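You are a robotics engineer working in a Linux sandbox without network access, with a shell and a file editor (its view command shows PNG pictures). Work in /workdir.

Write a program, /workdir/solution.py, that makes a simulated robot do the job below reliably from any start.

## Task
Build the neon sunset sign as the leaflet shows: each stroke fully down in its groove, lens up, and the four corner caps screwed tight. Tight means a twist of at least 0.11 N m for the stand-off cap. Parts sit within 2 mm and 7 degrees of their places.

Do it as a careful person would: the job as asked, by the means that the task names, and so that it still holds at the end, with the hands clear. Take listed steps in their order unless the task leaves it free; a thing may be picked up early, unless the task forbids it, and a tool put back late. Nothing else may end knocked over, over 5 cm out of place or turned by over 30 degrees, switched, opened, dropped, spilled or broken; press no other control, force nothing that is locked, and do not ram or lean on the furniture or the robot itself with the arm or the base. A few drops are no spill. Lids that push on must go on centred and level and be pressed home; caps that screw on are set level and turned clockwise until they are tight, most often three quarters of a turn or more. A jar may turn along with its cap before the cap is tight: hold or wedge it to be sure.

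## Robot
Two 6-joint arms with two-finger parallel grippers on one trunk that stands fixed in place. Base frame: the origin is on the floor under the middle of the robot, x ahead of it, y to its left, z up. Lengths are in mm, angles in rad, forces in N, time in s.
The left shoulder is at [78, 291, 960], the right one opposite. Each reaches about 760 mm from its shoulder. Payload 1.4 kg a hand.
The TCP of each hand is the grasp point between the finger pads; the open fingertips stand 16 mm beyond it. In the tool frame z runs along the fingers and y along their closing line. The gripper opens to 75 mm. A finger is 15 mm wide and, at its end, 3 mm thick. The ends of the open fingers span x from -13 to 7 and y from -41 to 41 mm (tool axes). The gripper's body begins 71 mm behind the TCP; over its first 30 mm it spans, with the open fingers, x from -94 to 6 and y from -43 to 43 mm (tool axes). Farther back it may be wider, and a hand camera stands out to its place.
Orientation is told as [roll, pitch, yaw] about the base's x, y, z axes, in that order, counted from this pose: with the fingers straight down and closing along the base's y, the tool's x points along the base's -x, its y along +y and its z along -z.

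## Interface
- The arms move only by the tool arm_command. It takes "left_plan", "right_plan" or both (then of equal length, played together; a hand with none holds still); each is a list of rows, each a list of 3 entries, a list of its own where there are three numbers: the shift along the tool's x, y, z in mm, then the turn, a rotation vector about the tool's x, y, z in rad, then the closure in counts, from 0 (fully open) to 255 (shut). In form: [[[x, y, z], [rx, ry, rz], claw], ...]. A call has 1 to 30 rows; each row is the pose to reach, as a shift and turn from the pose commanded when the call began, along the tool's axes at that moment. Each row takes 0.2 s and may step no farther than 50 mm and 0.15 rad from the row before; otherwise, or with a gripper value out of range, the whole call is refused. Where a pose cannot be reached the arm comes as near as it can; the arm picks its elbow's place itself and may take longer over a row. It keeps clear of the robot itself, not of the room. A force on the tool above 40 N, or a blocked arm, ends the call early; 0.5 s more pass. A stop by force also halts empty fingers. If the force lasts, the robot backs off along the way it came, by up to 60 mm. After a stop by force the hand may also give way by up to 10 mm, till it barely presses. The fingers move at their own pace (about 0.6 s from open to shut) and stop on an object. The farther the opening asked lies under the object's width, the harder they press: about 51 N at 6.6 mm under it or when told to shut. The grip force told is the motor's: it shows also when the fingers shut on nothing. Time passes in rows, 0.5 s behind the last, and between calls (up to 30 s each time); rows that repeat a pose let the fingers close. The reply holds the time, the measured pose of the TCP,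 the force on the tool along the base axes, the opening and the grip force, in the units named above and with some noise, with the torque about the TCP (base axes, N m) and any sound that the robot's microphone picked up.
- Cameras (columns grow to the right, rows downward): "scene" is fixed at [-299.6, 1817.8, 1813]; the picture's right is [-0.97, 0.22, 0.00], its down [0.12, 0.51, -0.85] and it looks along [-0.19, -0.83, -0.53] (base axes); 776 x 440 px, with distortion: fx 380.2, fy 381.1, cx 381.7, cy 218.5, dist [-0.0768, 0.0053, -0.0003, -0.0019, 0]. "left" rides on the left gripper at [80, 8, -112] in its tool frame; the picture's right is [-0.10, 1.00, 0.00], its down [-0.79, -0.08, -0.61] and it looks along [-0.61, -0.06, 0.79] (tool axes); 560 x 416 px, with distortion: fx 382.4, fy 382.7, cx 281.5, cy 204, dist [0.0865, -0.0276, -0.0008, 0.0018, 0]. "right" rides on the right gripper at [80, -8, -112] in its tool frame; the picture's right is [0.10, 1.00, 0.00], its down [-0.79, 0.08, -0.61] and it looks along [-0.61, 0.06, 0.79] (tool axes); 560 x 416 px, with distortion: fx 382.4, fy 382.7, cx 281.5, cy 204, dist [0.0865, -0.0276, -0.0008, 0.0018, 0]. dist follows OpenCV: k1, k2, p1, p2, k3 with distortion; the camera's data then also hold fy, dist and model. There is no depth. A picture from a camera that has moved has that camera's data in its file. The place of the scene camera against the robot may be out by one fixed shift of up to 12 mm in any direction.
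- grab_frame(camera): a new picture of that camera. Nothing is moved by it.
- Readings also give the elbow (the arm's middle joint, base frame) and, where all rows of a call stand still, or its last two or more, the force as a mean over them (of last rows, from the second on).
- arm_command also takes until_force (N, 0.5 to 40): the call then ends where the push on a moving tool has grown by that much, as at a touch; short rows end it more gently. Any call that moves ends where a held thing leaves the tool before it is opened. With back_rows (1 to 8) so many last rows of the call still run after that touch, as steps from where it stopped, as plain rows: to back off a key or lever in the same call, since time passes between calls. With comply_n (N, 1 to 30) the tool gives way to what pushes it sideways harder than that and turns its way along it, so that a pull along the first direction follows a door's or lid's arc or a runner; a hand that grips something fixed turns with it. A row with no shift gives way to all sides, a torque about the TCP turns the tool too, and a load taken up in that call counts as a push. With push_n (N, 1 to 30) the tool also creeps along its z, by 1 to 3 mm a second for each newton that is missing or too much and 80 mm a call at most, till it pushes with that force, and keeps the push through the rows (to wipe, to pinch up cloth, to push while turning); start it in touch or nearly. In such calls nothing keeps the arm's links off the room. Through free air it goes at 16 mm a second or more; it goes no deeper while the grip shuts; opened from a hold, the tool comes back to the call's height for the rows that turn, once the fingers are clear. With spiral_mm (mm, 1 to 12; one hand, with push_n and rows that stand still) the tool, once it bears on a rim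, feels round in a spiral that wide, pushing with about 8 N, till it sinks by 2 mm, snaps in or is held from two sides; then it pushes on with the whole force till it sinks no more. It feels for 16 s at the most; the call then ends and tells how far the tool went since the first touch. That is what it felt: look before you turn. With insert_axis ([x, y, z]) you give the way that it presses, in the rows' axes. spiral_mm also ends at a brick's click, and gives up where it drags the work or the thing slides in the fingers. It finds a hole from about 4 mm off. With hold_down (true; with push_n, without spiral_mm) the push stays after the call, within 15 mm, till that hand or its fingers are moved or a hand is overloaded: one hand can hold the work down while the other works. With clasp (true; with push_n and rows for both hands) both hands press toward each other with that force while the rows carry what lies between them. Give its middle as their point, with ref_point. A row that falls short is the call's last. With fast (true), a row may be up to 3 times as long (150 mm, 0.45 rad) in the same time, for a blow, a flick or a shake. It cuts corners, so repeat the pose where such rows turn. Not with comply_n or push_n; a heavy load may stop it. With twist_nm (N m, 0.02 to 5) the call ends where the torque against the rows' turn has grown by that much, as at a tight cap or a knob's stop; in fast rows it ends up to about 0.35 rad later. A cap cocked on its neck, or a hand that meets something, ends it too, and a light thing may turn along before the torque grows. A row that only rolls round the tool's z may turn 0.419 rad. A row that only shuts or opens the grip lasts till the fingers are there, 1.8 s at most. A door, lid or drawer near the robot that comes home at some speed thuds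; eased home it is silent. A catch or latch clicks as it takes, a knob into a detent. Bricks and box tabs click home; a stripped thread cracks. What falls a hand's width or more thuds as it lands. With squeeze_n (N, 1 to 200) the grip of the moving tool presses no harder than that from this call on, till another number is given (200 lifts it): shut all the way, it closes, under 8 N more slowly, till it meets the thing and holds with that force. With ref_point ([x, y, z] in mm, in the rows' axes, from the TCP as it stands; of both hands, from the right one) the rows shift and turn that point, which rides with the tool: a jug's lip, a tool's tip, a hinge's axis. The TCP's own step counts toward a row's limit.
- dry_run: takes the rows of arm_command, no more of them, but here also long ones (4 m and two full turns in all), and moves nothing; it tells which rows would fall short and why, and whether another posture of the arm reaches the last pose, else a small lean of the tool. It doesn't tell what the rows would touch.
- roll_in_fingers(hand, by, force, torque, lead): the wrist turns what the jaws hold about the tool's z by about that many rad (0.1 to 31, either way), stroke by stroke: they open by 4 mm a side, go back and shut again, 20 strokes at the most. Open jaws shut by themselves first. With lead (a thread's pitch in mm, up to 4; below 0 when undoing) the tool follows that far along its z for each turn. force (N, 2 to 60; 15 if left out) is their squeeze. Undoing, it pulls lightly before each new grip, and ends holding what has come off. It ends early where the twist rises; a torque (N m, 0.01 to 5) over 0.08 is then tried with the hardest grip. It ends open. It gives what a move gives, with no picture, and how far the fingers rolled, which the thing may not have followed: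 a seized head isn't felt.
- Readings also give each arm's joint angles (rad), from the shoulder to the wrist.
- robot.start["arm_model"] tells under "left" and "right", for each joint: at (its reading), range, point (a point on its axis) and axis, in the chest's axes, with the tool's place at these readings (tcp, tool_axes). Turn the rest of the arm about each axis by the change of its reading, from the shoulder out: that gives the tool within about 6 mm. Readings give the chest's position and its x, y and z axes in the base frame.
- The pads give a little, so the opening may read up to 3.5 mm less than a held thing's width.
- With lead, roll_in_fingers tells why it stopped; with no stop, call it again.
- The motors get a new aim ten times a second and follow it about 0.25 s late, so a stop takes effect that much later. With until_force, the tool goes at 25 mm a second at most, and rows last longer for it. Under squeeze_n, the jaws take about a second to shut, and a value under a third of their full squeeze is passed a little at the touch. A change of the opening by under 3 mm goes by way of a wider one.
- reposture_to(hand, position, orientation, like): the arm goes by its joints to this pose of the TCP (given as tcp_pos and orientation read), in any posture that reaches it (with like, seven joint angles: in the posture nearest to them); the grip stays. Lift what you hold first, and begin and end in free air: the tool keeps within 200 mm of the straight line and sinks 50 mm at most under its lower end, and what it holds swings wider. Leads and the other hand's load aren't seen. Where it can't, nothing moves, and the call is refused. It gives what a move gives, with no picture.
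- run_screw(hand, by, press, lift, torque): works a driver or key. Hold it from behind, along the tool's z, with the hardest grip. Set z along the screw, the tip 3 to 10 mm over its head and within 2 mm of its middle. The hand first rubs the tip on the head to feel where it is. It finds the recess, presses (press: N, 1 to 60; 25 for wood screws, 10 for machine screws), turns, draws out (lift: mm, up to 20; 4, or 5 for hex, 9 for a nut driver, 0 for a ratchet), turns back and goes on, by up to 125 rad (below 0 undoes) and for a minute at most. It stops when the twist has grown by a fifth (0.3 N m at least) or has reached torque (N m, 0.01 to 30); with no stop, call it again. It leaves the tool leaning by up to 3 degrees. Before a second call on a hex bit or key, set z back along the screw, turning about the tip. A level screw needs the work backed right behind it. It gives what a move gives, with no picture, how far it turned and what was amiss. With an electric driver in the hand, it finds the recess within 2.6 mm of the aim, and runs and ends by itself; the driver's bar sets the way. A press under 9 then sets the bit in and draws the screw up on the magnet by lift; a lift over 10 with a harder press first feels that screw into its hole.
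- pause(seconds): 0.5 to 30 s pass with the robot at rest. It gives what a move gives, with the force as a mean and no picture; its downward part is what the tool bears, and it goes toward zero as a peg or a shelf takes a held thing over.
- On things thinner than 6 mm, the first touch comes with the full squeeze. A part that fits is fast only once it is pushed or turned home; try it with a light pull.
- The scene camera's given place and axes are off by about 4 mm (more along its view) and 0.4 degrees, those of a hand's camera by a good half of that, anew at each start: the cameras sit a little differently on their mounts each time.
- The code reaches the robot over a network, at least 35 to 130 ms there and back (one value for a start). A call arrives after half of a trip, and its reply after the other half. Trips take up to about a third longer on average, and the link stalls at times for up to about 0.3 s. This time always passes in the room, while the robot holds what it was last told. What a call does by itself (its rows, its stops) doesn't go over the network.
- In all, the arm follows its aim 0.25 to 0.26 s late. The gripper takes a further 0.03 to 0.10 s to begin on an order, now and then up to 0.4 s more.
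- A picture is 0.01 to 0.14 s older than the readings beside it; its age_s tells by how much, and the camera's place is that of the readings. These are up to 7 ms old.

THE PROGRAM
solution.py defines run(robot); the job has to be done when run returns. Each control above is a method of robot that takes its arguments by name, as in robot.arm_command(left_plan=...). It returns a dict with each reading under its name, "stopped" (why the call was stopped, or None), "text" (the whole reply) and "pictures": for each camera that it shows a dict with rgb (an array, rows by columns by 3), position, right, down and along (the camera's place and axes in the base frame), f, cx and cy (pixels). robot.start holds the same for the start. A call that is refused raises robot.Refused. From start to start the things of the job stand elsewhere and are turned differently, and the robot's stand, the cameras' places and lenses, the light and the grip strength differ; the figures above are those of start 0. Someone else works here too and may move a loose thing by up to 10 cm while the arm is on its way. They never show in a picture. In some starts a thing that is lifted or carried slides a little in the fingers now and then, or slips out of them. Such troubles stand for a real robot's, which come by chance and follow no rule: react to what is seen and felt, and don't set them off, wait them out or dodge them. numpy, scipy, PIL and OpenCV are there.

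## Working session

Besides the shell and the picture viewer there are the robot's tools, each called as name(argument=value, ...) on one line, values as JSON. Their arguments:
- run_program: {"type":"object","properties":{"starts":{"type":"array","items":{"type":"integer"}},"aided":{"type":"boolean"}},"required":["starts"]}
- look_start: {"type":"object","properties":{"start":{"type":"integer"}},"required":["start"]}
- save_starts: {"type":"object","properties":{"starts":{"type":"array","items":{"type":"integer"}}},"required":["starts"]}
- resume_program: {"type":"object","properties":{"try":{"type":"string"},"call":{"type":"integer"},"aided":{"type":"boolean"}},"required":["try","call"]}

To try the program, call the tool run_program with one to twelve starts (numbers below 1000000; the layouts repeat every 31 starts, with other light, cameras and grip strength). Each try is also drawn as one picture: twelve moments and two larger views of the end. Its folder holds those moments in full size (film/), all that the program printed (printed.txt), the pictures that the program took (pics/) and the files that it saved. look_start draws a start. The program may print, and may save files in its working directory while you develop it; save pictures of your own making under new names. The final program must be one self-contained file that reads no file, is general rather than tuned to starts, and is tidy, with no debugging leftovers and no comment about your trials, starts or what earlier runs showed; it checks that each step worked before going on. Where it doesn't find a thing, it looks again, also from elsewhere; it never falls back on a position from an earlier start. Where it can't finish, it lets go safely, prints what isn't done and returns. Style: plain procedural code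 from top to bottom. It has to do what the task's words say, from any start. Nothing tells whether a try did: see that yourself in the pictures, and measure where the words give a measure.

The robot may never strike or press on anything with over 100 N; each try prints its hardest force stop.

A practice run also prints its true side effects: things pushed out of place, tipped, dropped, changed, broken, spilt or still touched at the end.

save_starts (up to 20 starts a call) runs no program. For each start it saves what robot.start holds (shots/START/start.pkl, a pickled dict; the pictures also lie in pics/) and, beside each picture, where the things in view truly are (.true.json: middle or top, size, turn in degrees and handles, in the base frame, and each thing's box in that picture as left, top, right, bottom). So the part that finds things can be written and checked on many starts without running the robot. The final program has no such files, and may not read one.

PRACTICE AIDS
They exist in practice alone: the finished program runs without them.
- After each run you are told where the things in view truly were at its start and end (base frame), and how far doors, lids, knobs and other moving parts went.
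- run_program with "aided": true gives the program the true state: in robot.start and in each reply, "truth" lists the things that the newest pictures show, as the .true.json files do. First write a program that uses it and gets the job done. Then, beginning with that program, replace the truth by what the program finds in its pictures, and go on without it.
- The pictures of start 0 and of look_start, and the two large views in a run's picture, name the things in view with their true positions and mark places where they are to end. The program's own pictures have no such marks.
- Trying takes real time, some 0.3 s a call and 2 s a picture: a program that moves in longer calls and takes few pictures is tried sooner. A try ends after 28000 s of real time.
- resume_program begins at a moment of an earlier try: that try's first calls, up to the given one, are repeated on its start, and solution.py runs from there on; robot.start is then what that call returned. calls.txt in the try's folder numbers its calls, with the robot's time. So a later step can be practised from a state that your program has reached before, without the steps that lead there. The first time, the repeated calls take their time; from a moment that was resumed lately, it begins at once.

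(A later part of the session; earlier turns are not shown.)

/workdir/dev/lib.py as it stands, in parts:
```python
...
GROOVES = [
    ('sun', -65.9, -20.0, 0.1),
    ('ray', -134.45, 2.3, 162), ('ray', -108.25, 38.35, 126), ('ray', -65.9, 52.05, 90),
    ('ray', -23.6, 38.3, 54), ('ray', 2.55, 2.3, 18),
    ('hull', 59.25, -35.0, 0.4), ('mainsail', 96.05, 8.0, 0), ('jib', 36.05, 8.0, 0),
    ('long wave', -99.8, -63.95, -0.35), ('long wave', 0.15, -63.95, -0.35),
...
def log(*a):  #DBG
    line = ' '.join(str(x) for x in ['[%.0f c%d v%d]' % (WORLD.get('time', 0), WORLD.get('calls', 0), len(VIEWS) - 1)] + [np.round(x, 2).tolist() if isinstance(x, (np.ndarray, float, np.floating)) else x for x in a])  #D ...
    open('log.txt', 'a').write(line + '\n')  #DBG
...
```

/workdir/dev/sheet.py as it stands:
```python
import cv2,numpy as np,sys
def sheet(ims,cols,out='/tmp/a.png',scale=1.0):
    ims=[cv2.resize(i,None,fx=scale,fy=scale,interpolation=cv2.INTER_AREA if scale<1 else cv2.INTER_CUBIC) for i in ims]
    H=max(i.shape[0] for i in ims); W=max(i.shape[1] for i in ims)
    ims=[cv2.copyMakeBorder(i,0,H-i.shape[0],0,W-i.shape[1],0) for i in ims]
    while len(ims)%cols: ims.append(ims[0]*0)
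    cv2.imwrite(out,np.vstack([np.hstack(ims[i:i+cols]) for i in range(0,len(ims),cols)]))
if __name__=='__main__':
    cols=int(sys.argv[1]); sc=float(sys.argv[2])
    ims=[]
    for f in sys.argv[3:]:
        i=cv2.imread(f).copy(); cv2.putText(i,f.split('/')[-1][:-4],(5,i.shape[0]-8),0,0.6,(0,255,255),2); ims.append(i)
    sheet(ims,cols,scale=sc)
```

```bash
cd /workdir/runs; for s in 0 2 4 5 6 7; do echo "== $s"; grep -E "FAILED|NOT |DROPPED|SEARCH|STOPPED|find_board|take_in" 016_start$s/log.txt | grep -v "STOPPED.*twist\|STOPPED.*torque" | cut -c1-170 | head -40; done
```

```text
== 0
[119 c78 v32]   take_in sun [('sun', [538.0, 244.0, 740.0], 0.83), ('sun', [538.0, 244.0, 740.0], 0.84)]
[160 c103 v38] NOT SEATED 0
[163 c105 v39]   take_in sun [('sun', [505.0, 35.0, 770.0], 0.63), ('sun', [505.0, 35.0, 770.0], 0.6)]
[208 c137 v47] NOT DOWN
[225 c147 v48] NOT DOWN
[616 c420 v113]   find_board (333, np.float64(0.5951742627345844), array([471.27378211,  29.62265039, 771.98537225]))
[621 c424 v115]   find_board (281, np.float64(0.8350668647845468), array([471.23316284,  29.55176569, 771.27618605]))
[693 c473 v127]   find_board (155, np.float64(0.6843267108167771), array([469.99126464,  27.02186193, 771.90361745]))
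[697 c477 v129]   find_board (62, np.float64(0.8611111111111112), array([472.62032481,  29.48717383, 777.59432483]))
[791 c538 v142] NOT SEATED 15
[793 c540 v143]   take_in gull [('gull', [554.0, -1.0, 770.0], 0.65), ('gull', [554.0, -1.0, 770.0], 0.65)]
[793 c540 v143] FAILED 15
[812 c555 v148]   find_board None
[816 c559 v150]   find_board None
[849 c579 v154]   find_board None
[1092 c734 v164] FAILED cap 2
[1110 c747 v169]   find_board (77, np.float64(0.5238095238095238), array([483.08752049,  33.63280819, 767.22195353]))
[1114 c751 v171]   find_board (82, np.float64(0.5774647887323944), array([490.7018755 ,  44.62105705, 749.94577108]))
[1322 c850 v180] FAILED cap 3
[1342 c865 v185]   find_board (260, np.float64(0.8240887480190174), array([482.15533296,  29.59600514, 772.42254765]))
[1479 c934 v192] FAILED cap 1
== 2
[152 c100 v38] NOT DOWN
[170 c110 v39] NOT DOWN
[320 c208 v61]   take_in ray [('ray', [200.0, 3.0, 740.0], 0.54)]
[328 c211 v62]   take_in ray [('ray', [215.0, 33.0, 740.0], 0.88)]
[349 c225 v67]   find_board (420, np.float64(0.9333333333333333), array([464.80878583, -11.84411781, 771.51457104]))
[393 c255 v73] NOT DOWN
[407 c264 v74] NOT DOWN
[444 c289 v79] NOT DOWN
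[460 c299 v80] NOT DOWN
[500 c324 v85] NOT DOWN
[579 c370 v95] NOT SEATED 7
[582 c372 v96]   take_in mainsail [('cap', [485.0, -240.0, 740.0], 0.78)]
[585 c374 v97]   take_in mainsail [('cap', [482.0, -241.0, 740.0], 0.73), ('mainsail', [501.0, -135.0, 770.0], 0.56)]
[629 c407 v105] NOT DOWN
[652 c423 v108] NOT SEATED 7
[654 c425 v109]   take_in mainsail [('cap', [486.0, -239.0, 740.0], 0.76), ('mainsail', [510.0, -129.0, 770.0], 0.3)]
[658 c427 v110]   take_in mainsail [('cap', [482.0, -241.0, 740.0], 0.75), ('mainsail', [505.0, -135.0, 770.0], 0.34)]
[666 c430 v111]   take_in mainsail [('cap', [385.0, -218.0, 740.0], 0.34), ('gull', [366.0, -172.0, 770.0], 0.29), ('gull', [366.0, -172.0, 770.0], 0.29), ('gull', [366.0
[676 c433 v112]   take_in mainsail [('mainsail', [503.0, -131.0, 770.0], 0.49), ('mainsail', [503.0, -131.0, 770.0], 0.49), ('mainsail', [503.0, -131.0, 770.0], 0.49)]
[678 c435 v113]   take_in mainsail [('mainsail', [503.0, -131.0, 770.0], 0.42), ('mainsail', [503.0, -131.0, 770.0], 0.39)]
[678 c435 v113] SEARCH mainsail [503.26, -131.5, 768.0]
[681 c437 v114]   take_in mainsail [('cap', [484.0, -239.0, 740.0], 0.81), ('gull', [639.0, 110.0, 740.0], 0.27), ('gull', [639.0, 110.0, 740.0], 0.25), ('gull', [567.0, 
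[684 c439 v115]   take_in mainsail [('cap', [386.0, -223.0, 740.0], 0.74), ('cap', [482.0, -240.0, 740.0], 0.71), ('mainsail', [505.0, -134.0, 770.0], 0.41), ('mainsail',
[693 c442 v116]   take_in mainsail [('cap', [386.0, -225.0, 740.0], 0.73), ('cap', [482.0, -241.0, 740.0], 0.64), ('mainsail', [505.0, -136.0, 770.0], 0.72), ('mainsail',
[767 c497 v132]   find_board None
[771 c501 v134]   find_board (96, np.float64(0.6530612244897959), array([491.0090583 ,   1.99509035, 799.35035545]))
[772 c502 v134] STOPPED stopped in row 2 (right hand): the force on the tool passed its limit at 40 N (the readings are from after the stop); the commanded pose is now th
[776 c507 v135] STOPPED stopped in row 3 (right hand): the force on the tool passed its limit at 40 N (the readings are from after the stop); the commanded pose is now th
[778 c508 v135] STOPPED stopped in row 3 (right hand): the force on the tool passed its limit at 40 N (the readings are from after the stop); the commanded pose is now th
[779 c509 v135] STOPPED stopped in row 3 (right hand): the force on the tool passed its limit at 40 N (the readings are from after the stop); the commanded pose is now th
[781 c510 v135] STOPPED stopped in row 6 (right hand): the force on the tool passed its limit at 40 N (the readings are from after the stop); the commanded pose is now th
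[782 c511 v135] STOPPED stopped in row 3 (right hand): the force on the tool passed its limit at 40 N (the readings are from after the stop); the commanded pose is now th
[783 c512 v135] STOPPED stopped in row 3 (right hand): the force on the tool passed its limit at 40 N (the readings are from after the stop); the commanded pose is now th
[784 c513 v135] STOPPED stopped in row 3 (right hand): the force on the tool passed its limit at 40 N (the readings are from after the stop); the commanded pose is now th
[784 c513 v135] NOT DOWN
[790 c520 v137]   find_board (158, np.float64(0.7939698492462312), array([463.06178416, -11.49308401, 769.00398904]))
[904 c597 v154] NOT DOWN
[921 c607 v155] NOT DOWN
[960 c633 v160] NOT DOWN
[977 c643 v161] NOT DOWN
== 4
[209 c132 v45] NOT SEATED 2
[212 c134 v46]   take_in ray [('ray', [448.0, 32.0, 770.0], 0.29)]
[215 c136 v47]   take_in ray []
[223 c139 v48]   take_in ray [('ray', [449.0, 32.0, 770.0], 0.27)]
[232 c142 v49]   take_in ray [('ray', [448.0, 32.0, 770.0], 0.26)]
[232 c142 v49] FAILED 2
[362 c228 v68] NOT DOWN
[379 c238 v69] NOT DOWN
[416 c263 v74] NOT DOWN
[433 c273 v75] NOT DOWN
[496 c316 v86]   find_board None
[500 c320 v88]   find_board None
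[804 c517 v134]   find_board (216, np.float64(0.5837837837837838), array([425.84586262, -83.33535927, 771.75723757]))
[808 c521 v136]   find_board None
[824 c530 v137] NOT DOWN
[829 c535 v139]   find_board (210, np.float64(0.5882352941176471), array([425.9130014 , -83.74634074, 771.53339633]))
[833 c539 v141]   find_board None
[850 c548 v142] NOT DOWN
== 5
[153 c99 v37] NOT DOWN
[199 c129 v43] NOT DOWN
[337 c222 v65]   find_board (246, np.float64(0.7192982456140351), array([398.97654205, -68.36161783, 771.35219273]))
[341 c226 v67]   find_board (140, np.float64(0.9302325581395349), array([399.07590646, -68.78790047, 771.18578722]))
[354 c234 v68] NOT DOWN
[403 c266 v75]   take_in hull [('hull', [442.0, 178.0, 740.0], 0.43)]
[404 c268 v76]   take_in hull [('hull', [457.0, 163.0, 740.0], 0.38)]
[404 c268 v76] SEARCH hull [441.68, 178.07, 740.0]
[407 c270 v77]   take_in hull [('hull', [453.0, 163.0, 740.0], 0.35)]
[410 c272 v78]   take_in hull [('hull', [454.0, 163.0, 740.0], 0.52)]
[413 c273 v78] STOPPED stopped in row 8 (left hand): the force on the tool passed its limit at 40 N (the readings are from after the stop); the commanded pose is now the 
[429 c288 v81]   take_in hull []
[429 c288 v81] SEARCH hull [457.0, 162.99, 740.0]
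[431 c290 v82]   take_in hull [('hull', [479.0, 145.0, 740.0], 0.43)]
[448 c304 v85]   take_in hull []
[448 c304 v85] SEARCH hull [487.82, 134.49, 740.0]
[451 c306 v86]   take_in hull [('hull', [498.0, 127.0, 740.0], 0.4)]
[454 c308 v87]   take_in hull [('hull', [499.0, 128.0, 740.0], 0.29)]
[462 c311 v88]   take_in hull []
[471 c314 v89]   take_in hull []
[474 c316 v90]   take_in hull [('hull', [468.0, 149.0, 740.0], 0.41)]
[476 c318 v91]   take_in hull []
[478 c320 v92]   take_in hull []
[480 c322 v93]   take_in hull []
[482 c324 v94]   take_in hull []
[484 c326 v95]   take_in hull [('hull', [499.0, 123.0, 740.0], 0.63)]
[513 c350 v99] FAILED 6
[516 c352 v100]   take_in mainsail []
[516 c352 v100] SEARCH mainsail [640.07, 216.3, 740.0]
[519 c354 v101]   take_in mainsail []
[522 c356 v102]   take_in mainsail [('cap', [540.0, 353.0, 740.0], 0.28), ('cap', [552.0, 383.0, 740.0], 0.36)]
[526 c358 v103]   take_in mainsail []
[530 c360 v104]   take_in mainsail [('gull', [468.0, 48.0, 740.0], 0.37), ('gull', [522.0, -286.0, 740.0], 0.44), ('cap', [391.0, -96.0, 770.0], 0.29), ('cap', [396.0, -1
[533 c362 v105]   take_in mainsail [('mainsail', [531.0, 352.0, 740.0], 0.75)]
[550 c377 v110]   find_board (93, np.float64(0.8942307692307693), array([380.33821883, -61.79955743, 770.30393111]))
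[566 c386 v111] NOT DOWN
[699 c470 v129] NOT SEATED 10
[703 c472 v130]   take_in long wave [('long wave', [278.0, 238.0, 740.0], 0.44), ('long wave', [314.0, -67.0, 770.0], 0.66)]
[748 c503 v139]   find_board (297, np.float64(0.7557251908396947), array([378.12990996, -61.18654992, 770.41072937]))
[751 c507 v141]   find_board (193, np.float64(0.8812785388127854), array([377.89098087, -60.47965586, 770.9682925 ]))
== 6
[249 c155 v50]   take_in ray []
[249 c155 v50] SEARCH ray [521.82, 305.78, 740.0]
[253 c157 v51]   take_in ray []
[256 c159 v52]   take_in ray [('ray', [620.0, 302.0, 740.0], 0.93)]
[302 c189 v58]   take_in ray []
[302 c189 v58] SEARCH ray [620.62, 298.21, 740.0]
[305 c191 v59]   take_in ray [('ray', [617.0, 299.0, 740.0], 0.39)]
[308 c193 v60]   take_in ray [('ray', [619.0, 299.0, 740.0], 0.33)]
[313 c195 v61]   take_in ray []
[316 c197 v62]   take_in ray []
[318 c199 v63]   take_in ray [('ray', [617.0, 299.0, 740.0], 0.67)]
[334 c213 v66]   take_in ray []
[334 c213 v66] SEARCH ray [616.56, 298.71, 740.0]
[338 c215 v67]   take_in ray [('ray', [614.0, 296.0, 740.0], 0.32)]
[341 c217 v68]   take_in ray [('ray', [616.0, 297.0, 740.0], 0.39)]
[345 c219 v69]   take_in ray []
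[348 c221 v70]   take_in ray []
[350 c223 v71]   take_in ray [('ray', [613.0, 296.0, 740.0], 0.66)]
[367 c237 v74]   take_in ray []
[367 c237 v74] SEARCH ray [613.64, 295.35, 740.0]
[370 c239 v75]   take_in ray [('ray', [612.0, 294.0, 740.0], 0.35)]
[373 c241 v76]   take_in ray [('ray', [613.0, 295.0, 740.0], 0.41)]
[378 c243 v77]   take_in ray []
[381 c245 v78]   take_in ray []
[383 c247 v79]   take_in ray [('ray', [611.0, 294.0, 740.0], 0.55)]
[383 c247 v79] FAILED 4
[498 c328 v97]   find_board (301, np.float64(0.6983758700696056), array([ 512.11575865, -108.57361718,  772.62104923]))
[502 c332 v99]   find_board (223, np.float64(0.8415094339622642), array([ 512.42200054, -108.03899532,  772.85572465]))
[519 c341 v100] NOT DOWN
[536 c351 v101] NOT DOWN
[713 c467 v127]   take_in long wave [('long wave', [547.0, -507.0, 740.0], 0.56)]
[804 c525 v140] NOT DOWN
[854 c557 v146] NOT DOWN
[871 c567 v147] NOT DOWN
[955 c620 v159]   take_in gull [('gull', [467.0, 148.0, 740.0], 0.77)]
[1023 c669 v173]   find_board (93, np.float64(0.7410358565737052), array([ 511.94943038, -110.70632139,  771.06697126]))
[1027 c673 v175]   find_board (63, np.float64(0.9), array([ 512.84844108, -109.65878925,  770.57069719]))
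[1083 c707 v183] STOPPED None
[1100 c720 v184] STOPPED stopped in row 4 (right hand): the held thing left the tool; the commanded pose is now the measured one
[1123 c740 v187] FAILED cap 3
== 7
[351 c230 v67] NOT DOWN
[536 c353 v94]   take_in long wave [('long wave', [375.0, 181.0, 740.0], 0.5)]
[544 c356 v95]   take_in long wave [('long wave', [345.0, 178.0, 740.0], 0.49)]
[559 c370 v100]   find_board (298, np.float64(0.6962616822429907), array([485.88621317, -64.57586102, 771.87182598]))
[768 c511 v131] NOT DOWN
[781 c520 v132] NOT DOWN
[811 c543 v138]   find_board (104, np.float64(0.6479750778816199), array([484.27839059, -66.18447719, 771.54614015]))
[814 c547 v140]   find_board None
[1107 c729 v157]   find_board None
[1126 c741 v160]   find_board None
[1130 c745 v162]   find_board None
```

View /workdir/runs/016_start7/film.png

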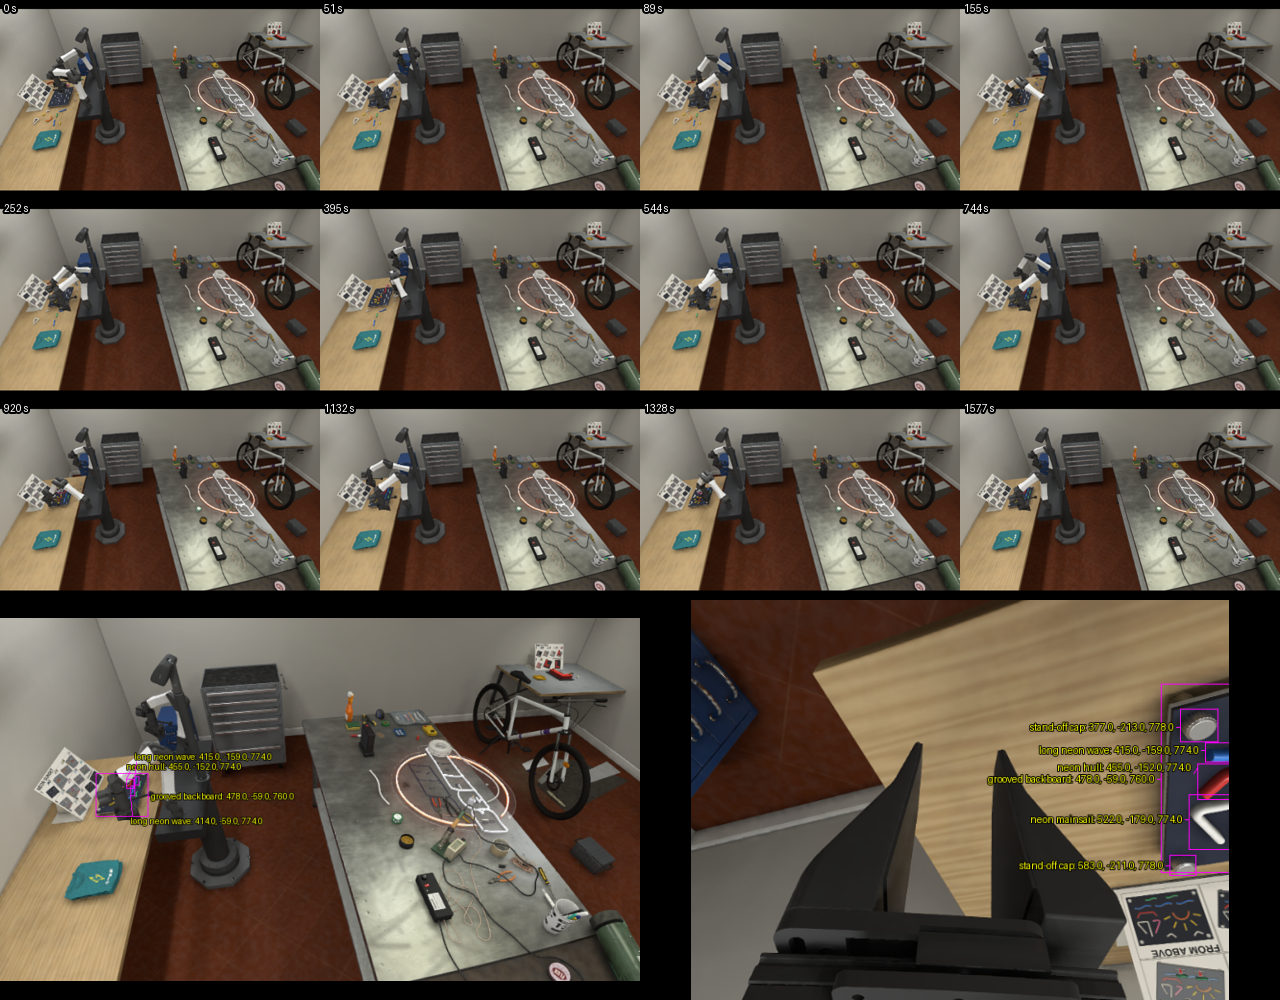

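```bash
cd /workdir/runs; awk '{t=substr($1,2)+0} t>=88 && t<=290' 016_start0/log.txt | grep -v "settle" | cut -c1-190 | head -90; cat ../dev/ld.py
```

```text
[89 c63 v29] board right (514, np.float64(0.93)) [500.99, -28.83]
[93 c64 v29] things [('cap', [328.0, -222.0], 0.85, 5), ('cap', [331.0, -13.0], 0.8, 8), ('cap', [333.0, -70.0], 0.83, 7), ('cap', [572.0, 273.0], 0.77, 5), ('gull', [321.0, 46.0], 0.76, 5),
[93 c64 v29] errors [0.64, -0.03, 0.45, -0.77, 0.16, -0.68, -0.14, 0.83, 0.67, -0.13, -0.06, 0.02, -0.56, -0.49, -0.32, 0.61, -0.41, -0.25, 0.38] [-0.79, 0.55, 0.34, -0.13, -0.48, 1.13, 0.17
[93 c64 v29] GROOVE 0 sun
[93 c64 v29] PLAN sun ('left', np.float64(2.6), [493.0, 316.0, 740.0], 'tilt', -16, 'skew', 0, '')
[104 c66 v30]   refit sun [6.34, -8.68, 0.0] -1.61 75 0.99 (np.float64(0.8887910798122066), np.float64(0.7308270676691729))
[112 c73 v31] closed 0.0 39.6
[115 c76 v31] PLAN sun ('left', np.float64(3.0), [500.0, 307.0, 740.0], 'tilt', -16, 'skew', 0, '')
[119 c78 v32]   refit sun [-5.42, -17.92, 0.01] 27.88 14 0.13 (np.float64(0.21342259960809928), np.float64(1.0))
[119 c78 v32]   take_in sun [('sun', [538.0, 244.0, 740.0], 0.83), ('sun', [538.0, 244.0, 740.0], 0.84)]
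[119 c78 v32] PLAN sun ('left', np.float64(3.2), [538.0, 244.0, 740.0], 'tilt', -8, 'skew', 0, '')
[124 c80 v33]   refit sun [0.65, -0.41, 0.0] -0.07 94 0.99 (np.float64(0.863950276243094), np.float64(0.8336215177713737))
[126 c82 v34]   refit sun [-0.5, 1.51, -0.0] 0.16 80 0.93 (np.float64(0.8789893617021277), np.float64(0.7642099142317197))
[132 c87 v34] closed 8.8 50.8
[132 c88 v35]   grip [-1.34, -2.62, 0.0] [0.0, 0.0, -0.58] 14 0.19
[132 c88 v35] WAY 0 130 9 1.85 elbow 0.7
[138 c90 v36]   grip [-1.6, -2.89, 0.0] [0.0, -0.0, -0.3] 12 0.16
[138 c90 v36]   board [1.04, -2.9, -0.44] [0.01, 0.22, -0.09] 242 0.9
[138 c90 v36]   I [-0.7, 3.8, 19.2, 0.3, 8.6, -0.1]
[139 c91 v36]   I [-1.1, -0.6, 7.2, 0.0, 8.4, -0.3]
[140 c92 v36]   I [-0.4, 0.5, 5.3, -0.3, 8.2, -0.1]
[143 c93 v36]   I [-2.9, -5.0, 4.4, -1.5, 8.5, 0.1]
[145 c94 v36]   I [-1.9, -1.5, -0.4, -0.2, 9.5, -0.6]
[148 c95 v36]   I [2.2, -8.1, 8.1, -3.2, 1.3, 0.1]
[150 c96 v36]   I [-3.0, -2.1, 1.4, -0.7, 0.7, -0.2]
[157 c101 v37]   board [-1.62, 2.12, 0.45] [-0.06, -0.16, -0.01] 267 0.91
[157 c101 v37]   offset 0 4.5 (44, np.float64(0.4)) ('neon sun', [503.0, 38.0, 776.0], -101.0, 6, [765.0, 787.0])
[160 c103 v38]   board [1.55, -0.51, 0.39] [0.1, -0.1, -0.03] 235 0.94
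[160 c103 v38]   offset 0 5.06 (59, np.float64(0.53)) ('neon sun', [503.0, 38.0, 776.0], -101.0, 6, [765.0, 787.0])
[160 c103 v38] NOT SEATED 0
[163 c105 v39]   take_in sun [('sun', [505.0, 35.0, 770.0], 0.63), ('sun', [505.0, 35.0, 770.0], 0.6)]
[163 c105 v39] PLAN sun ('left', np.float64(5.0), [505.0, 35.0, 768.0], 'tilt', -8, 'skew', 0, [436.0, 304.0])
[168 c107 v40]   refit sun [2.84, -1.5, -0.0] -1.51 80 0.85 (np.float64(0.9012031466913466), np.float64(0.8195131228604032))
[170 c109 v41]   refit sun [-0.21, 0.19, 0.0] 0.15 76 0.89 (np.float64(0.8834725189357157), np.float64(0.753635962979286))
[173 c112 v41] closed 8.3 51.6
[173 c113 v42]   grip [-1.23, 0.03, 0.0] [-0.0, -0.0, -0.93] 44 0.67
[176 c115 v43]   grip [0.1, 0.02, -0.0] [-0.0, -0.01, -0.98] 45 0.69
[179 c117 v43] DOWN sun [0.06, -0.63, 1.42]
[182 c120 v43] PLAN sun ('left', np.float64(3.6), [436.0, 303.0, 740.0], 'tilt', 22, 'skew', 0, '')
[186 c122 v44]   refit sun [-1.29, -0.55, 0.01] 0.41 96 0.85 (np.float64(0.9117895091921066), np.float64(1.0))
[188 c124 v45]   refit sun [0.29, -0.89, 0.01] -0.46 81 0.83 (np.float64(0.9296077377753896), np.float64(0.8368389423076923))
[191 c127 v45] closed 7.8 50.8
[191 c128 v46]   grip [1.79, 2.1, 0.0] [-0.0, -0.01, -1.38] 48 0.73
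[191 c128 v46] WAY 0 130 9 0.88 elbow 1.81
[194 c130 v47]   grip [0.07, -0.48, 0.0] [0.0, -0.01, 0.46] 49 0.74
[194 c130 v47]   board [-1.19, 2.16, -0.39] [0.01, 0.01, 0.18] 299 0.88
[194 c130 v47]   I [-3.2, -4.3, 21.1, -0.5, 9.0, -0.2]
[196 c131 v47]   I [-3.5, 1.3, 7.2, -0.3, 9.1, -0.1]
[197 c132 v47]   I [-5.1, 0.5, 3.7, -0.2, 9.1, -0.1]
[200 c133 v47]   I [-0.6, -4.4, 4.1, -1.1, 9.2, -0.2]
[202 c134 v47]   I [2.2, -4.4, 3.5, -1.2, 10.1, -0.9]
[204 c135 v47]   I [2.9, -4.0, 3.5, -1.5, 1.4, -1.3]
[206 c136 v47]   I [2.3, -3.8, 3.7, -1.1, 0.2, -0.7]
[206 c136 v47]   I [2.3, -3.8, 3.7, -1.1, 0.2, -0.7]
[208 c137 v47]   I [2.4, -3.7, 3.6, -1.1, 0.2, -0.7]
[208 c137 v47] NOT DOWN
[209 c138 v47] WAY 0 90 9 1.48 elbow 1.44
[211 c140 v48]   grip [0.17, -0.05, 0.0] [0.01, -0.01, 0.64] 50 0.74
[211 c140 v48]   board [0.5, 0.31, -0.29] [-0.15, 0.08, -0.0] 279 0.89
[211 c140 v48]   I [-1.9, -0.5, 20.0, 0.2, 8.6, 0.5]
[212 c141 v48]   I [-2.7, -0.5, 6.6, 0.3, 9.0, -0.0]
[214 c142 v48]   I [-2.3, 0.0, 3.5, 0.0, 8.9, -0.1]
[217 c143 v48]   I [-2.2, -1.6, 3.3, -0.6, 8.6, -0.2]
[219 c144 v48]   I [1.8, -1.3, -1.2, -0.1, 9.8, -0.4]
[221 c145 v48]   I [2.5, -1.2, 2.0, -0.5, 0.9, -0.5]
[223 c146 v48]   I [2.4, -1.7, 2.9, -0.4, -0.4, -0.2]
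[223 c146 v48]   I [2.4, -1.7, 2.9, -0.4, -0.4, -0.2]
[225 c147 v48]   I [2.7, -1.8, 3.3, -0.3, -0.4, -0.3]
[225 c147 v48] NOT DOWN
[229 c150 v49]   grip [0.2, 0.8, 0.0] [-0.0, -0.01, -1.1] 50 0.75
[230 c151 v49] DOWN sun [-0.83, 0.02, -1.08]
[234 c154 v49] PLAN sun ('left', np.float64(2.0), [459.0, 328.0, 740.0], 'tilt', 15, 'skew', 0, '')
[236 c156 v50]   refit sun [0.69, 2.28, 0.0] 1.13 98 0.9 (np.float64(0.8918871866295265), np.float64(0.9813738892686261))
[237 c158 v51]   refit sun [-0.41, 0.37, 0.0] 0.24 81 0.84 (np.float64(0.8827970519503865), np.float64(0.8147985347985348))
[241 c161 v51] closed 7.7 51.0
[241 c162 v52]   grip [0.34, 0.46, 0.0] [0.0, -0.02, 2.64] 50 0.76
[241 c162 v52] WAY 0 130 9 0.74 elbow 1.5
[244 c164 v53]   grip [0.47, -0.03, 0.0] [-0.0, -0.03, -0.34] 53 0.82
[244 c164 v53]   board [0.75, -1.26, 0.07] [-0.14, 0.03, -0.06] 426 0.86
[244 c164 v53]   I [-1.5, -0.1, 20.0, -0.3, 8.5, -0.4]
[245 c165 v53]   I [-1.9, -0.5, 8.6, -0.3, 8.5, -0.4]
[247 c166 v53]   I [-2.4, -0.8, 1.7, -0.5, 8.5, -0.4]
[249 c167 v53]   I [0.8, -0.8, 2.3, -0.6, 9.1, -0.3]
[251 c168 v53]   I [1.5, 0.1, 1.2, -1.1, 1.1, -0.3]
[253 c169 v53]   I [-0.3, -0.7, 1.1, -0.6, 0.1, -0.2]
[260 c174 v54]   board [-1.45, -0.25, -0.08] [0.13, -0.04, -0.14] 272 0.92
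[260 c174 v54]   offset 0 1.05 (84, np.float64(0.76)) ('neon sun', [503.0, 40.0, 774.0], -95.0, 0, [766.0, 781.0])
[260 c174 v54] GROOVE 1 ray
[260 c174 v54] PLAN ray ('left', np.float64(1.0), [439.0, 228.0, 740.0], 'tilt', 8, 'skew', 0, '')
[262 c176 v55]   refit ray [-0.2, 0.26, -0.0] -0.32 48 0.96 (np.float64(0.9557739557739557), np.float64(1.0))
import lib,glob,pickle,cv2,numpy as np,json,re,copy
from lib import *
from sheet import sheet
np.set_printoptions(linewidth=200,suppress=True)
lib.log=lambda *a: print(*[np.round(x, 2).tolist() if isinstance(x, (np.ndarray, float, np.floating)) else x for x in a])
def load(run):
    d=glob.glob(f'/workdir/runs/{run}')[0]
    D=pickle.load(open(d+'/dump.pkl','rb'))
    D['files']=[f for f in sorted(glob.glob(d+'/pics/*.png'),key=lambda f:int(f.split('/')[-1].split('_')[0])) if '/000_' not in f]
    ARM.clear(); ARM.update(copy.deepcopy(D['arm'])); WORLD.clear(); WORLD.update(copy.deepcopy(D['world'])); D['dir']=d
    return D
def getview(D,i,final=False):
    v=D['views'][i]; pic=dict(v['picture']); pic['rgb']=cv2.imread(D['files'][i])[...,::-1]
    if not final:
        s=copy.deepcopy(v['state']); ARM.update(s['arm']); WORLD.update(s['world'])
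    w=make_view(v['hand'],pic,v['joints'],v['width']); w['n']=i
    return w
def bgr(view): return view['rgb'][...,::-1].copy()
def crop(view,c,r,z,gamma=1.0):
    M=np.array([[z,0,-z*(c[0]-r[0])],[0,z,-z*(c[1]-r[1])]],float)
    im=cv2.warpAffine(bgr(view),M,(int(2*r[0]*z),int(2*r[1]*z)),flags=cv2.INTER_CUBIC)
    im=(255*(im/255.)**gamma).astype(np.uint8)
    return im,lambda p:(np.asarray(p)-np.array(c)+r)*z
def dots(im,P,col=(0,255,255),r=1):
    for p in np.reshape(P,(-1,2)):
        if abs(p).max()<5000: cv2.circle(im,(int(p[0]*8),int(p[1]*8)),int(r*8),col,-1,cv2.LINE_AA,3)
def draw(im,v,kind,T,f=lambda p:p,col=(0,255,255),r=1,sunk=False):
    rel=inverse(v['camera'])@T; p,d,a,b=(SUNK_CREASES if sunk else CREASES)[kind].transpose(1,0,2); s=inverse(rel)[:3,3]-p
    dots(im,f(to_pixels(v,apply(rel,p[((a*s).sum(1)>0)!=((b*s).sum(1)>0)]))),col,r)
KN={'neon sun':'sun','neon ray':'ray','neon hull':'hull','neon mainsail':'mainsail','neon jib':'jib','long neon wave':'long wave','short neon wave':'short wave','neon gull':'gull','stand-off cap':'cap'}
def truth(s):
    th={}
    for c in ['scene','left','right']:
        for t in json.load(open(f'/workdir/shots/{int(s)%31}/pics/000_{c}.true.json'))['things']: th[(t['name'],tuple(t['centre']))]=t
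    return list(th.values())
def show(D,idx,cols=4,scale=0.85,zoom=None):
    ims=[]
    for i in idx:
        im=cv2.imread(D['files'][i])
        if zoom: im=cv2.resize(im[max(0,150-zoom*3//4):150+zoom*3//4,280-zoom:280+zoom],None,fx=280/zoom,fy=280/zoom,interpolation=cv2.INTER_CUBIC)
        cv2.putText(im,'v%d'%i,(5,im.shape[0]-8),0,0.7,(0,255,255),2); ims.append(im)
    sheet(ims,cols,scale=scale)
```

```bash
cd /workdir/dev; cat > ins.py <<'E'
import sys,re,glob,ast,collections
from lib import GROOVES
runs=sorted(glob.glob('/workdir/runs/%s_start*'%sys.argv[1]))
only=sys.argv[2] if len(sys.argv)>2 else 'stat'
stat=collections.defaultdict(lambda:[0,0,0])
for r in runs:
    cur=None;out=[]
    for l in open(r+'/log.txt'):
        m=re.match(r'\[(\d+) c(\d+) v(-?\d+)\] (.*)',l); t,c,v,x=m.groups(); x=x.strip()
        if x.startswith('WAY'):
            p=x.split(); cur=dict(s=r.split('start')[1],t=t,g=int(p[1]),lead=p[2],tilt=p[3],elbow=p[6],I=[],res='?',off=[],board=None,grip=None,v=None); out.append(cur)
        elif cur is None: continue
        elif x.startswith('I '): cur['I'].append(ast.literal_eval(x[2:])); cur['v']=v
        elif x.startswith('board') and not cur['I']: cur['board']=x.split()[-2:]
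        elif x.startswith('grip') and not cur['I']: cur['grip']=x.split()[-2:]
        elif x.startswith('NOT DOWN'): cur['res']='NOTDOWN'; cur=None
        elif x.startswith('offset'):
            cur['off'].append(x.split()[2]); cur['true']=re.findall(r'\[([\d.]+), ([\d.]+)\]\)$',x); cur['res']='ok'
        elif x.startswith('NOT SEATED'): cur['res']='NOTSEATED'; cur=None
        elif x.startswith(('GROOVE','STUD')): cur=None
    for o in out:
        k=GROOVES[o['g']][0]; stat[(k,o['lead'])][['ok','NOTDOWN','NOTSEATED'].index(o['res']) if o['res']!='?' else 1]+=1
        tr=o.get('true') and o['true'][0]
        bad=tr and (float(tr[1])>781.5)
        if only=='all' or only=='bad' and (o['res']!='ok' or bad) or only==k:
            print(o['s'],'t'+o['t'],'v%s'%o['v'],k[:6],o['lead'],o['tilt'],'e'+o['elbow'],o['res'],tr or '',','.join(o['off']),'b',*(o['board'] or []),'g',*(o['grip'] or []),'|',' '.join('%.0f,%.0f,%.1f'%tuple(i[:3]) for j,i in enumerate(o['I']) if j and i!=o['I'][j-1]))
if only=='stat':
    for k in sorted(stat): print(k,stat[k])
E
python3 ins.py 016; python3 ins.py 016 bad
```

```text
('gull', '-90') [7, 3, 1]
('gull', '143') [2, 0, 0]
('gull', '37') [2, 3, 0]
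('hull', '-120') [3, 6, 0]
('hull', '-64') [2, 6, 0]
('jib', '-152') [6, 1, 0]
('long wave', '-15') [7, 4, 0]
('long wave', '165') [11, 2, 1]
('mainsail', '-135') [6, 2, 1]
('mainsail', '-30') [0, 0, 1]
('ray', '0') [14, 2, 1]
('ray', '180') [14, 2, 0]
('short wave', '-15') [5, 1, 0]
('short wave', '165') [7, 2, 0]
('sun', '130') [2, 1, 1]
('sun', '50') [2, 1, 0]
('sun', '90') [2, 1, 0]
0 t132 v36 sun 130 9 e0.7 NOTSEATED ('765.0', '787.0') 4.5,5.06 b 242 0.9 g 12 0.16 | -1,-1,7.2 -0,0,5.3 -3,-5,4.4 -2,-2,-0.4 2,-8,8.1 -3,-2,1.4
0 t191 v47 sun 130 9 e1.81 NOTDOWN   b 299 0.88 g 49 0.74 | -4,1,7.2 -5,0,3.7 -1,-4,4.1 2,-4,3.5 3,-4,3.5 2,-4,3.7 2,-4,3.6
0 t209 v48 sun 90 9 e1.44 NOTDOWN   b 279 0.89 g 50 0.74 | -3,-0,6.6 -2,0,3.5 -2,-2,3.3 2,-1,-1.2 2,-1,2.0 2,-2,2.9 3,-2,3.3
0 t765 v140 gull -90 9 e1.19 NOTSEATED ('769.0', '786.0') 3.82,4.98 b 95 0.56 g 24 0.73 | -2,-1,7.6 -2,-0,4.4 -3,-0,4.1 -0,-3,3.8 1,-2,3.6 0,-2,3.5 1,-2,2.9
2 t137 v38 ray 180 9 e1.64 NOTDOWN   b 166 0.91 g 19 0.95 | -2,0,6.1 -3,-0,0.3 1,-1,0.4 -0,-1,3.3 -1,-1,3.7 -1,-1,3.3
2 t153 v39 ray 180 9 e1.38 NOTDOWN   b 167 0.9 g 18 0.9 | -2,-1,6.7 -2,-0,0.5 -1,-0,-0.1 -2,-0,1.9 -2,0,3.2 -2,0,2.9
2 t378 v73 hull -120 9 e0.84 NOTDOWN   b 219 0.89 g 52 0.69 | -1,1,7.1 -2,0,1.7 -0,-1,-0.3 -0,-1,3.1 -0,1,3.1 -0,1,3.2
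2 t394 v74 hull -120 9 e1.74 NOTDOWN   b 219 0.88 g 47 0.63 | -2,1,6.1 -2,-0,-0.7 -0,-2,0.2 -1,-0,2.8 -1,0,3.1 -0,-0,3.1
2 t427 v79 hull -64 9 e1.53 NOTDOWN   b 348 0.76 g 32 0.67 | -2,0,5.8 -2,-0,3.6 -2,2,3.4 -2,2,3.5 -2,2,3.5 -2,1,3.2 -2,1,3.1
2 t445 v80 hull -120 9 e1.62 NOTDOWN   b 351 0.85 g 43 0.9 | -2,1,6.7 -2,1,4.1 -3,0,4.3 -1,-1,4.1 -0,-2,4.4 -0,-1,3.9 -1,-1,3.9
2 t483 v85 hull -64 9 e2.27 NOTDOWN   b 285 0.9 g 51 0.76 | -3,-2,6.8 -2,-1,3.6 -3,1,4.1 0,3,3.2 2,4,3.6 -2,4,4.8 -1,4,4.3
2 t535 v91 mainsa -135 9 e1.74 NOTSEATED ('766.0', '781.0') 2.93,3.1 b 122 0.76 g 32 0.33 | -2,0,6.1 -3,-1,0.5 -3,2,0.5 -3,2,1.5 -2,-0,1.4
2 t612 v105 mainsa -135 9 e1.55 NOTDOWN   b 205 0.91 g 38 0.3 | -2,2,5.3 -2,1,3.8 -3,1,4.0 -0,0,3.8 0,-1,4.1 -1,-0,3.6 -0,-0,3.4
2 t630 v106 mainsa -30 9 e1.05 NOTSEATED ('771.0', '786.0') 4.55,inf b 210 0.88 g 38 0.29 | -4,-0,7.1 -3,0,3.7 -4,-0,3.5 -2,1,2.6 -2,2,2.8 -3,2,2.9
2 t762 v135 jib -152 9 e2.0 NOTDOWN   b 27 0.1 g 33 0.62 | -3,8,10.8 -2,8,9.9 -3,7,6.8 -0,5,6.7 0,10,3.3 -2,9,8.2 -1,4,9.9
2 t889 v154 long w 165 9 e1.09 NOTDOWN   b 121 0.55 g 28 0.8 | -4,1,8.1 -3,-0,1.8 -2,-1,1.6 -2,0,2.7 -2,0,3.4 -2,0,3.8
2 t906 v155 long w -15 9 e1.18 NOTDOWN   b 151 0.61 g 31 0.86 | -2,-0,6.9 -1,1,3.5 -2,0,-0.5 -1,-0,-0.4 -1,-0,2.0 -1,-1,3.1 -1,-0,3.0
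2 t944 v160 long w -15 9 e1.93 NOTDOWN   b 181 0.63 g 24 0.62 | -3,1,6.5 -3,0,3.8 -2,-0,-0.2 -0,0,-0.7 1,0,1.3 1,-0,2.4 0,-0,2.4
2 t961 v161 long w 165 9 e1.73 NOTDOWN   b 106 0.59 g 26 0.63 | -4,0,6.2 -3,-0,3.3 -3,-0,-0.8 1,0,-0.3 1,1,1.5 -0,-1,2.1 0,-0,1.9
2 t1003 v166 long w -15 9 e1.73 NOTDOWN   b 145 0.6 g 25 0.62 | -3,0,5.5 -2,0,1.4 -0,1,-1.8 0,1,0.6 0,0,2.1 0,-0,2.3
2 t1048 v174 short  165 9 e2.2 NOTDOWN   b 130 0.78 g 26 0.9 | -3,0,7.4 -3,-0,1.2 -1,-0,-0.4 -0,0,2.0 -1,0,3.1 -1,-0,3.3
2 t1129 v185 gull -90 9 e1.28 NOTDOWN   b 145 0.61 g 13 0.39 | -1,1,5.9 -2,0,3.7 -1,0,3.5 -0,3,3.4 -0,3,4.2 -1,2,3.9 -2,2,3.7
2 t1197 v195 gull -90 9 e1.87 ok ('764.0', '786.0') 0.27 b 99 0.52 g 17 0.49 | -4,2,5.4 -4,1,3.3 -5,-1,3.7 -4,-2,3.8 -3,-4,3.2 -3,-5,2.6
4 t183 v43 ray 0 9 e0.92 NOTSEATED ('771.0', '779.0') 4.79,4.7 b 110 0.72 g 20 1.0 | -2,1,6.9 -3,-0,3.0 -3,0,3.3 -0,1,2.7 -1,1,2.4 -2,2,2.8
4 t313 v63 ray 180 9 e0.69 ok ('766.0', '783.0') 0.99 b 231 0.71 g 22 0.96 | -3,2,7.1 -3,1,3.4 -3,-1,3.1 0,-1,3.1 3,-4,2.2 1,-4,2.0
4 t344 v68 hull -64 9 e1.54 NOTDOWN   b 358 0.81 g 33 0.7 | -3,0,5.2 -3,0,4.3 -3,2,4.4 -2,2,4.3 -2,3,4.2 -2,1,4.2 -2,2,4.1
4 t363 v69 hull -120 9 e1.93 NOTDOWN   b 354 0.87 g 39 0.83 | -2,-0,5.3 -2,-0,4.0 -2,-0,3.9 -1,-1,3.8 -2,-1,4.2 -3,-1,4.3 -2,-2,4.1
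4 t399 v74 hull -64 9 e2.46 NOTDOWN   b 309 0.93 g 47 0.84 | -3,-0,5.8 -3,0,3.9 -3,0,4.0 -2,2,3.8 -2,2,4.0 -4,0,4.2 -4,1,3.8
4 t417 v75 hull -120 9 e1.98 NOTDOWN   b 314 0.94 g 44 0.8 | -1,-0,7.0 -3,-1,4.7 -2,-1,4.6 -1,-2,4.5 -2,-2,4.8 -2,-3,5.1 -2,-3,5.1
4 t795 v137 gull 37 9 e0.87 NOTDOWN   b 133 0.43 g 21 0.68 | -0,-1,8.6 -3,-2,2.9 -3,-0,3.8 -0,-1,2.8 -1,-1,3.5 -2,-1,3.7 -2,-1,4.1
4 t826 v142 gull 37 9 e0.86 NOTDOWN   b 119 0.39 g 19 0.61 | -2,1,7.4 -2,1,5.1 -2,0,4.8 0,2,4.6 -0,2,4.4 -1,2,5.0 -1,2,4.8
5 t134 v37 sun 50 9 e1.48 NOTDOWN   b 347 0.89 g 47 0.77 | -2,1,7.1 -2,1,4.9 -0,-1,4.1 0,-1,3.5 1,1,3.5 0,-0,3.1 0,-0,3.2
5 t183 v43 ray 0 9 e1.96 NOTDOWN   b 195 0.82 g 17 0.85 | -2,0,5.7 -3,0,-0.2 -0,-0,-0.1 -1,-0,4.4 -0,-0,4.6 0,-0,4.5
5 t331 v68 ray 0 9 e0.74 NOTDOWN   b 156 0.47 g 14 0.93 | -2,-1,6.8 -3,-0,1.1 0,0,0.4 -1,-0,3.2 -2,-0,4.2 -2,-0,4.3
5 t544 v111 mainsa -135 9 e2.02 NOTDOWN   b 92 0.69 g 48 0.51 | -3,0,6.4 -3,-0,5.5 -4,1,6.0 -2,2,5.2 -2,2,5.3 -3,2,5.1 -3,0,5.1
5 t670 v127 long w 165 9 e2.36 NOTSEATED ('766.0', '787.0') 6.6,2.79 b 152 0.84 g 35 0.85 | -2,0,6.5 -2,1,-0.6 -1,2,-1.1 -0,2,0.2 -2,0,0.7
5 t921 v172 gull -90 9 e1.49 NOTDOWN   b 99 0.49 g 16 0.44 | -3,-1,9.6 -3,1,4.7 -3,0,5.0 -2,-1,4.8 -3,0,5.0 -2,-1,4.7 -2,-2,4.6
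6 t490 v100 hull -64 9 e0.49 NOTDOWN   b 168 0.53 g 23 0.33 | -1,0,6.7 -2,-1,6.0 -3,-2,6.2 -2,0,5.8 -2,0,5.9 -4,-2,5.6 -5,-2,5.6
6 t520 v101 hull -120 9 e1.51 NOTDOWN   b 273 0.67 g 32 0.47 | 0,-0,9.5 0,-0,8.0 -1,-3,7.4 -0,-4,7.4 -2,-3,8.4 -2,-4,8.3 -2,-5,8.5
6 t786 v140 long w -15 9 e1.52 NOTDOWN   b 166 0.72 g 34 0.87 | -2,0,6.6 -2,-1,-1.3 1,0,-1.4 2,0,2.4 1,0,3.1 1,0,3.0
6 t835 v146 short  -15 9 e1.96 NOTDOWN   b 129 0.8 g 21 0.72 | -2,-1,4.8 -3,-0,0.3 -2,1,-0.3 -1,1,2.6 -2,1,3.8 -2,1,3.7
6 t855 v147 short  165 9 e1.5 NOTDOWN   b 80 0.7 g 20 0.69 | -2,0,6.5 -1,-0,3.7 -2,-0,3.5 1,0,3.5 1,0,3.9 -0,-1,4.0 0,-1,3.9
7 t330 v67 hull -64 9 e1.8 NOTDOWN   b 352 0.88 g 36 0.77 | -2,-0,5.5 -3,-0,4.7 -3,1,4.3 -2,2,4.2 -2,2,4.4 -2,1,4.3 -1,1,4.4
7 t748 v131 gull -90 9 e1.63 NOTDOWN   b 105 0.58 g 28 0.85 | -2,0,7.8 -2,-0,3.6 -3,0,3.7 -2,-2,4.5 -1,-1,3.9 -1,-1,3.1 -2,-1,3.0
7 t769 v132 gull 37 9 e0.85 NOTDOWN   b 111 0.57 g 22 0.65 | -4,-0,6.9 -3,1,0.6 -1,1,-0.7 0,1,2.6 -2,2,3.6 -0,1,3.1
```

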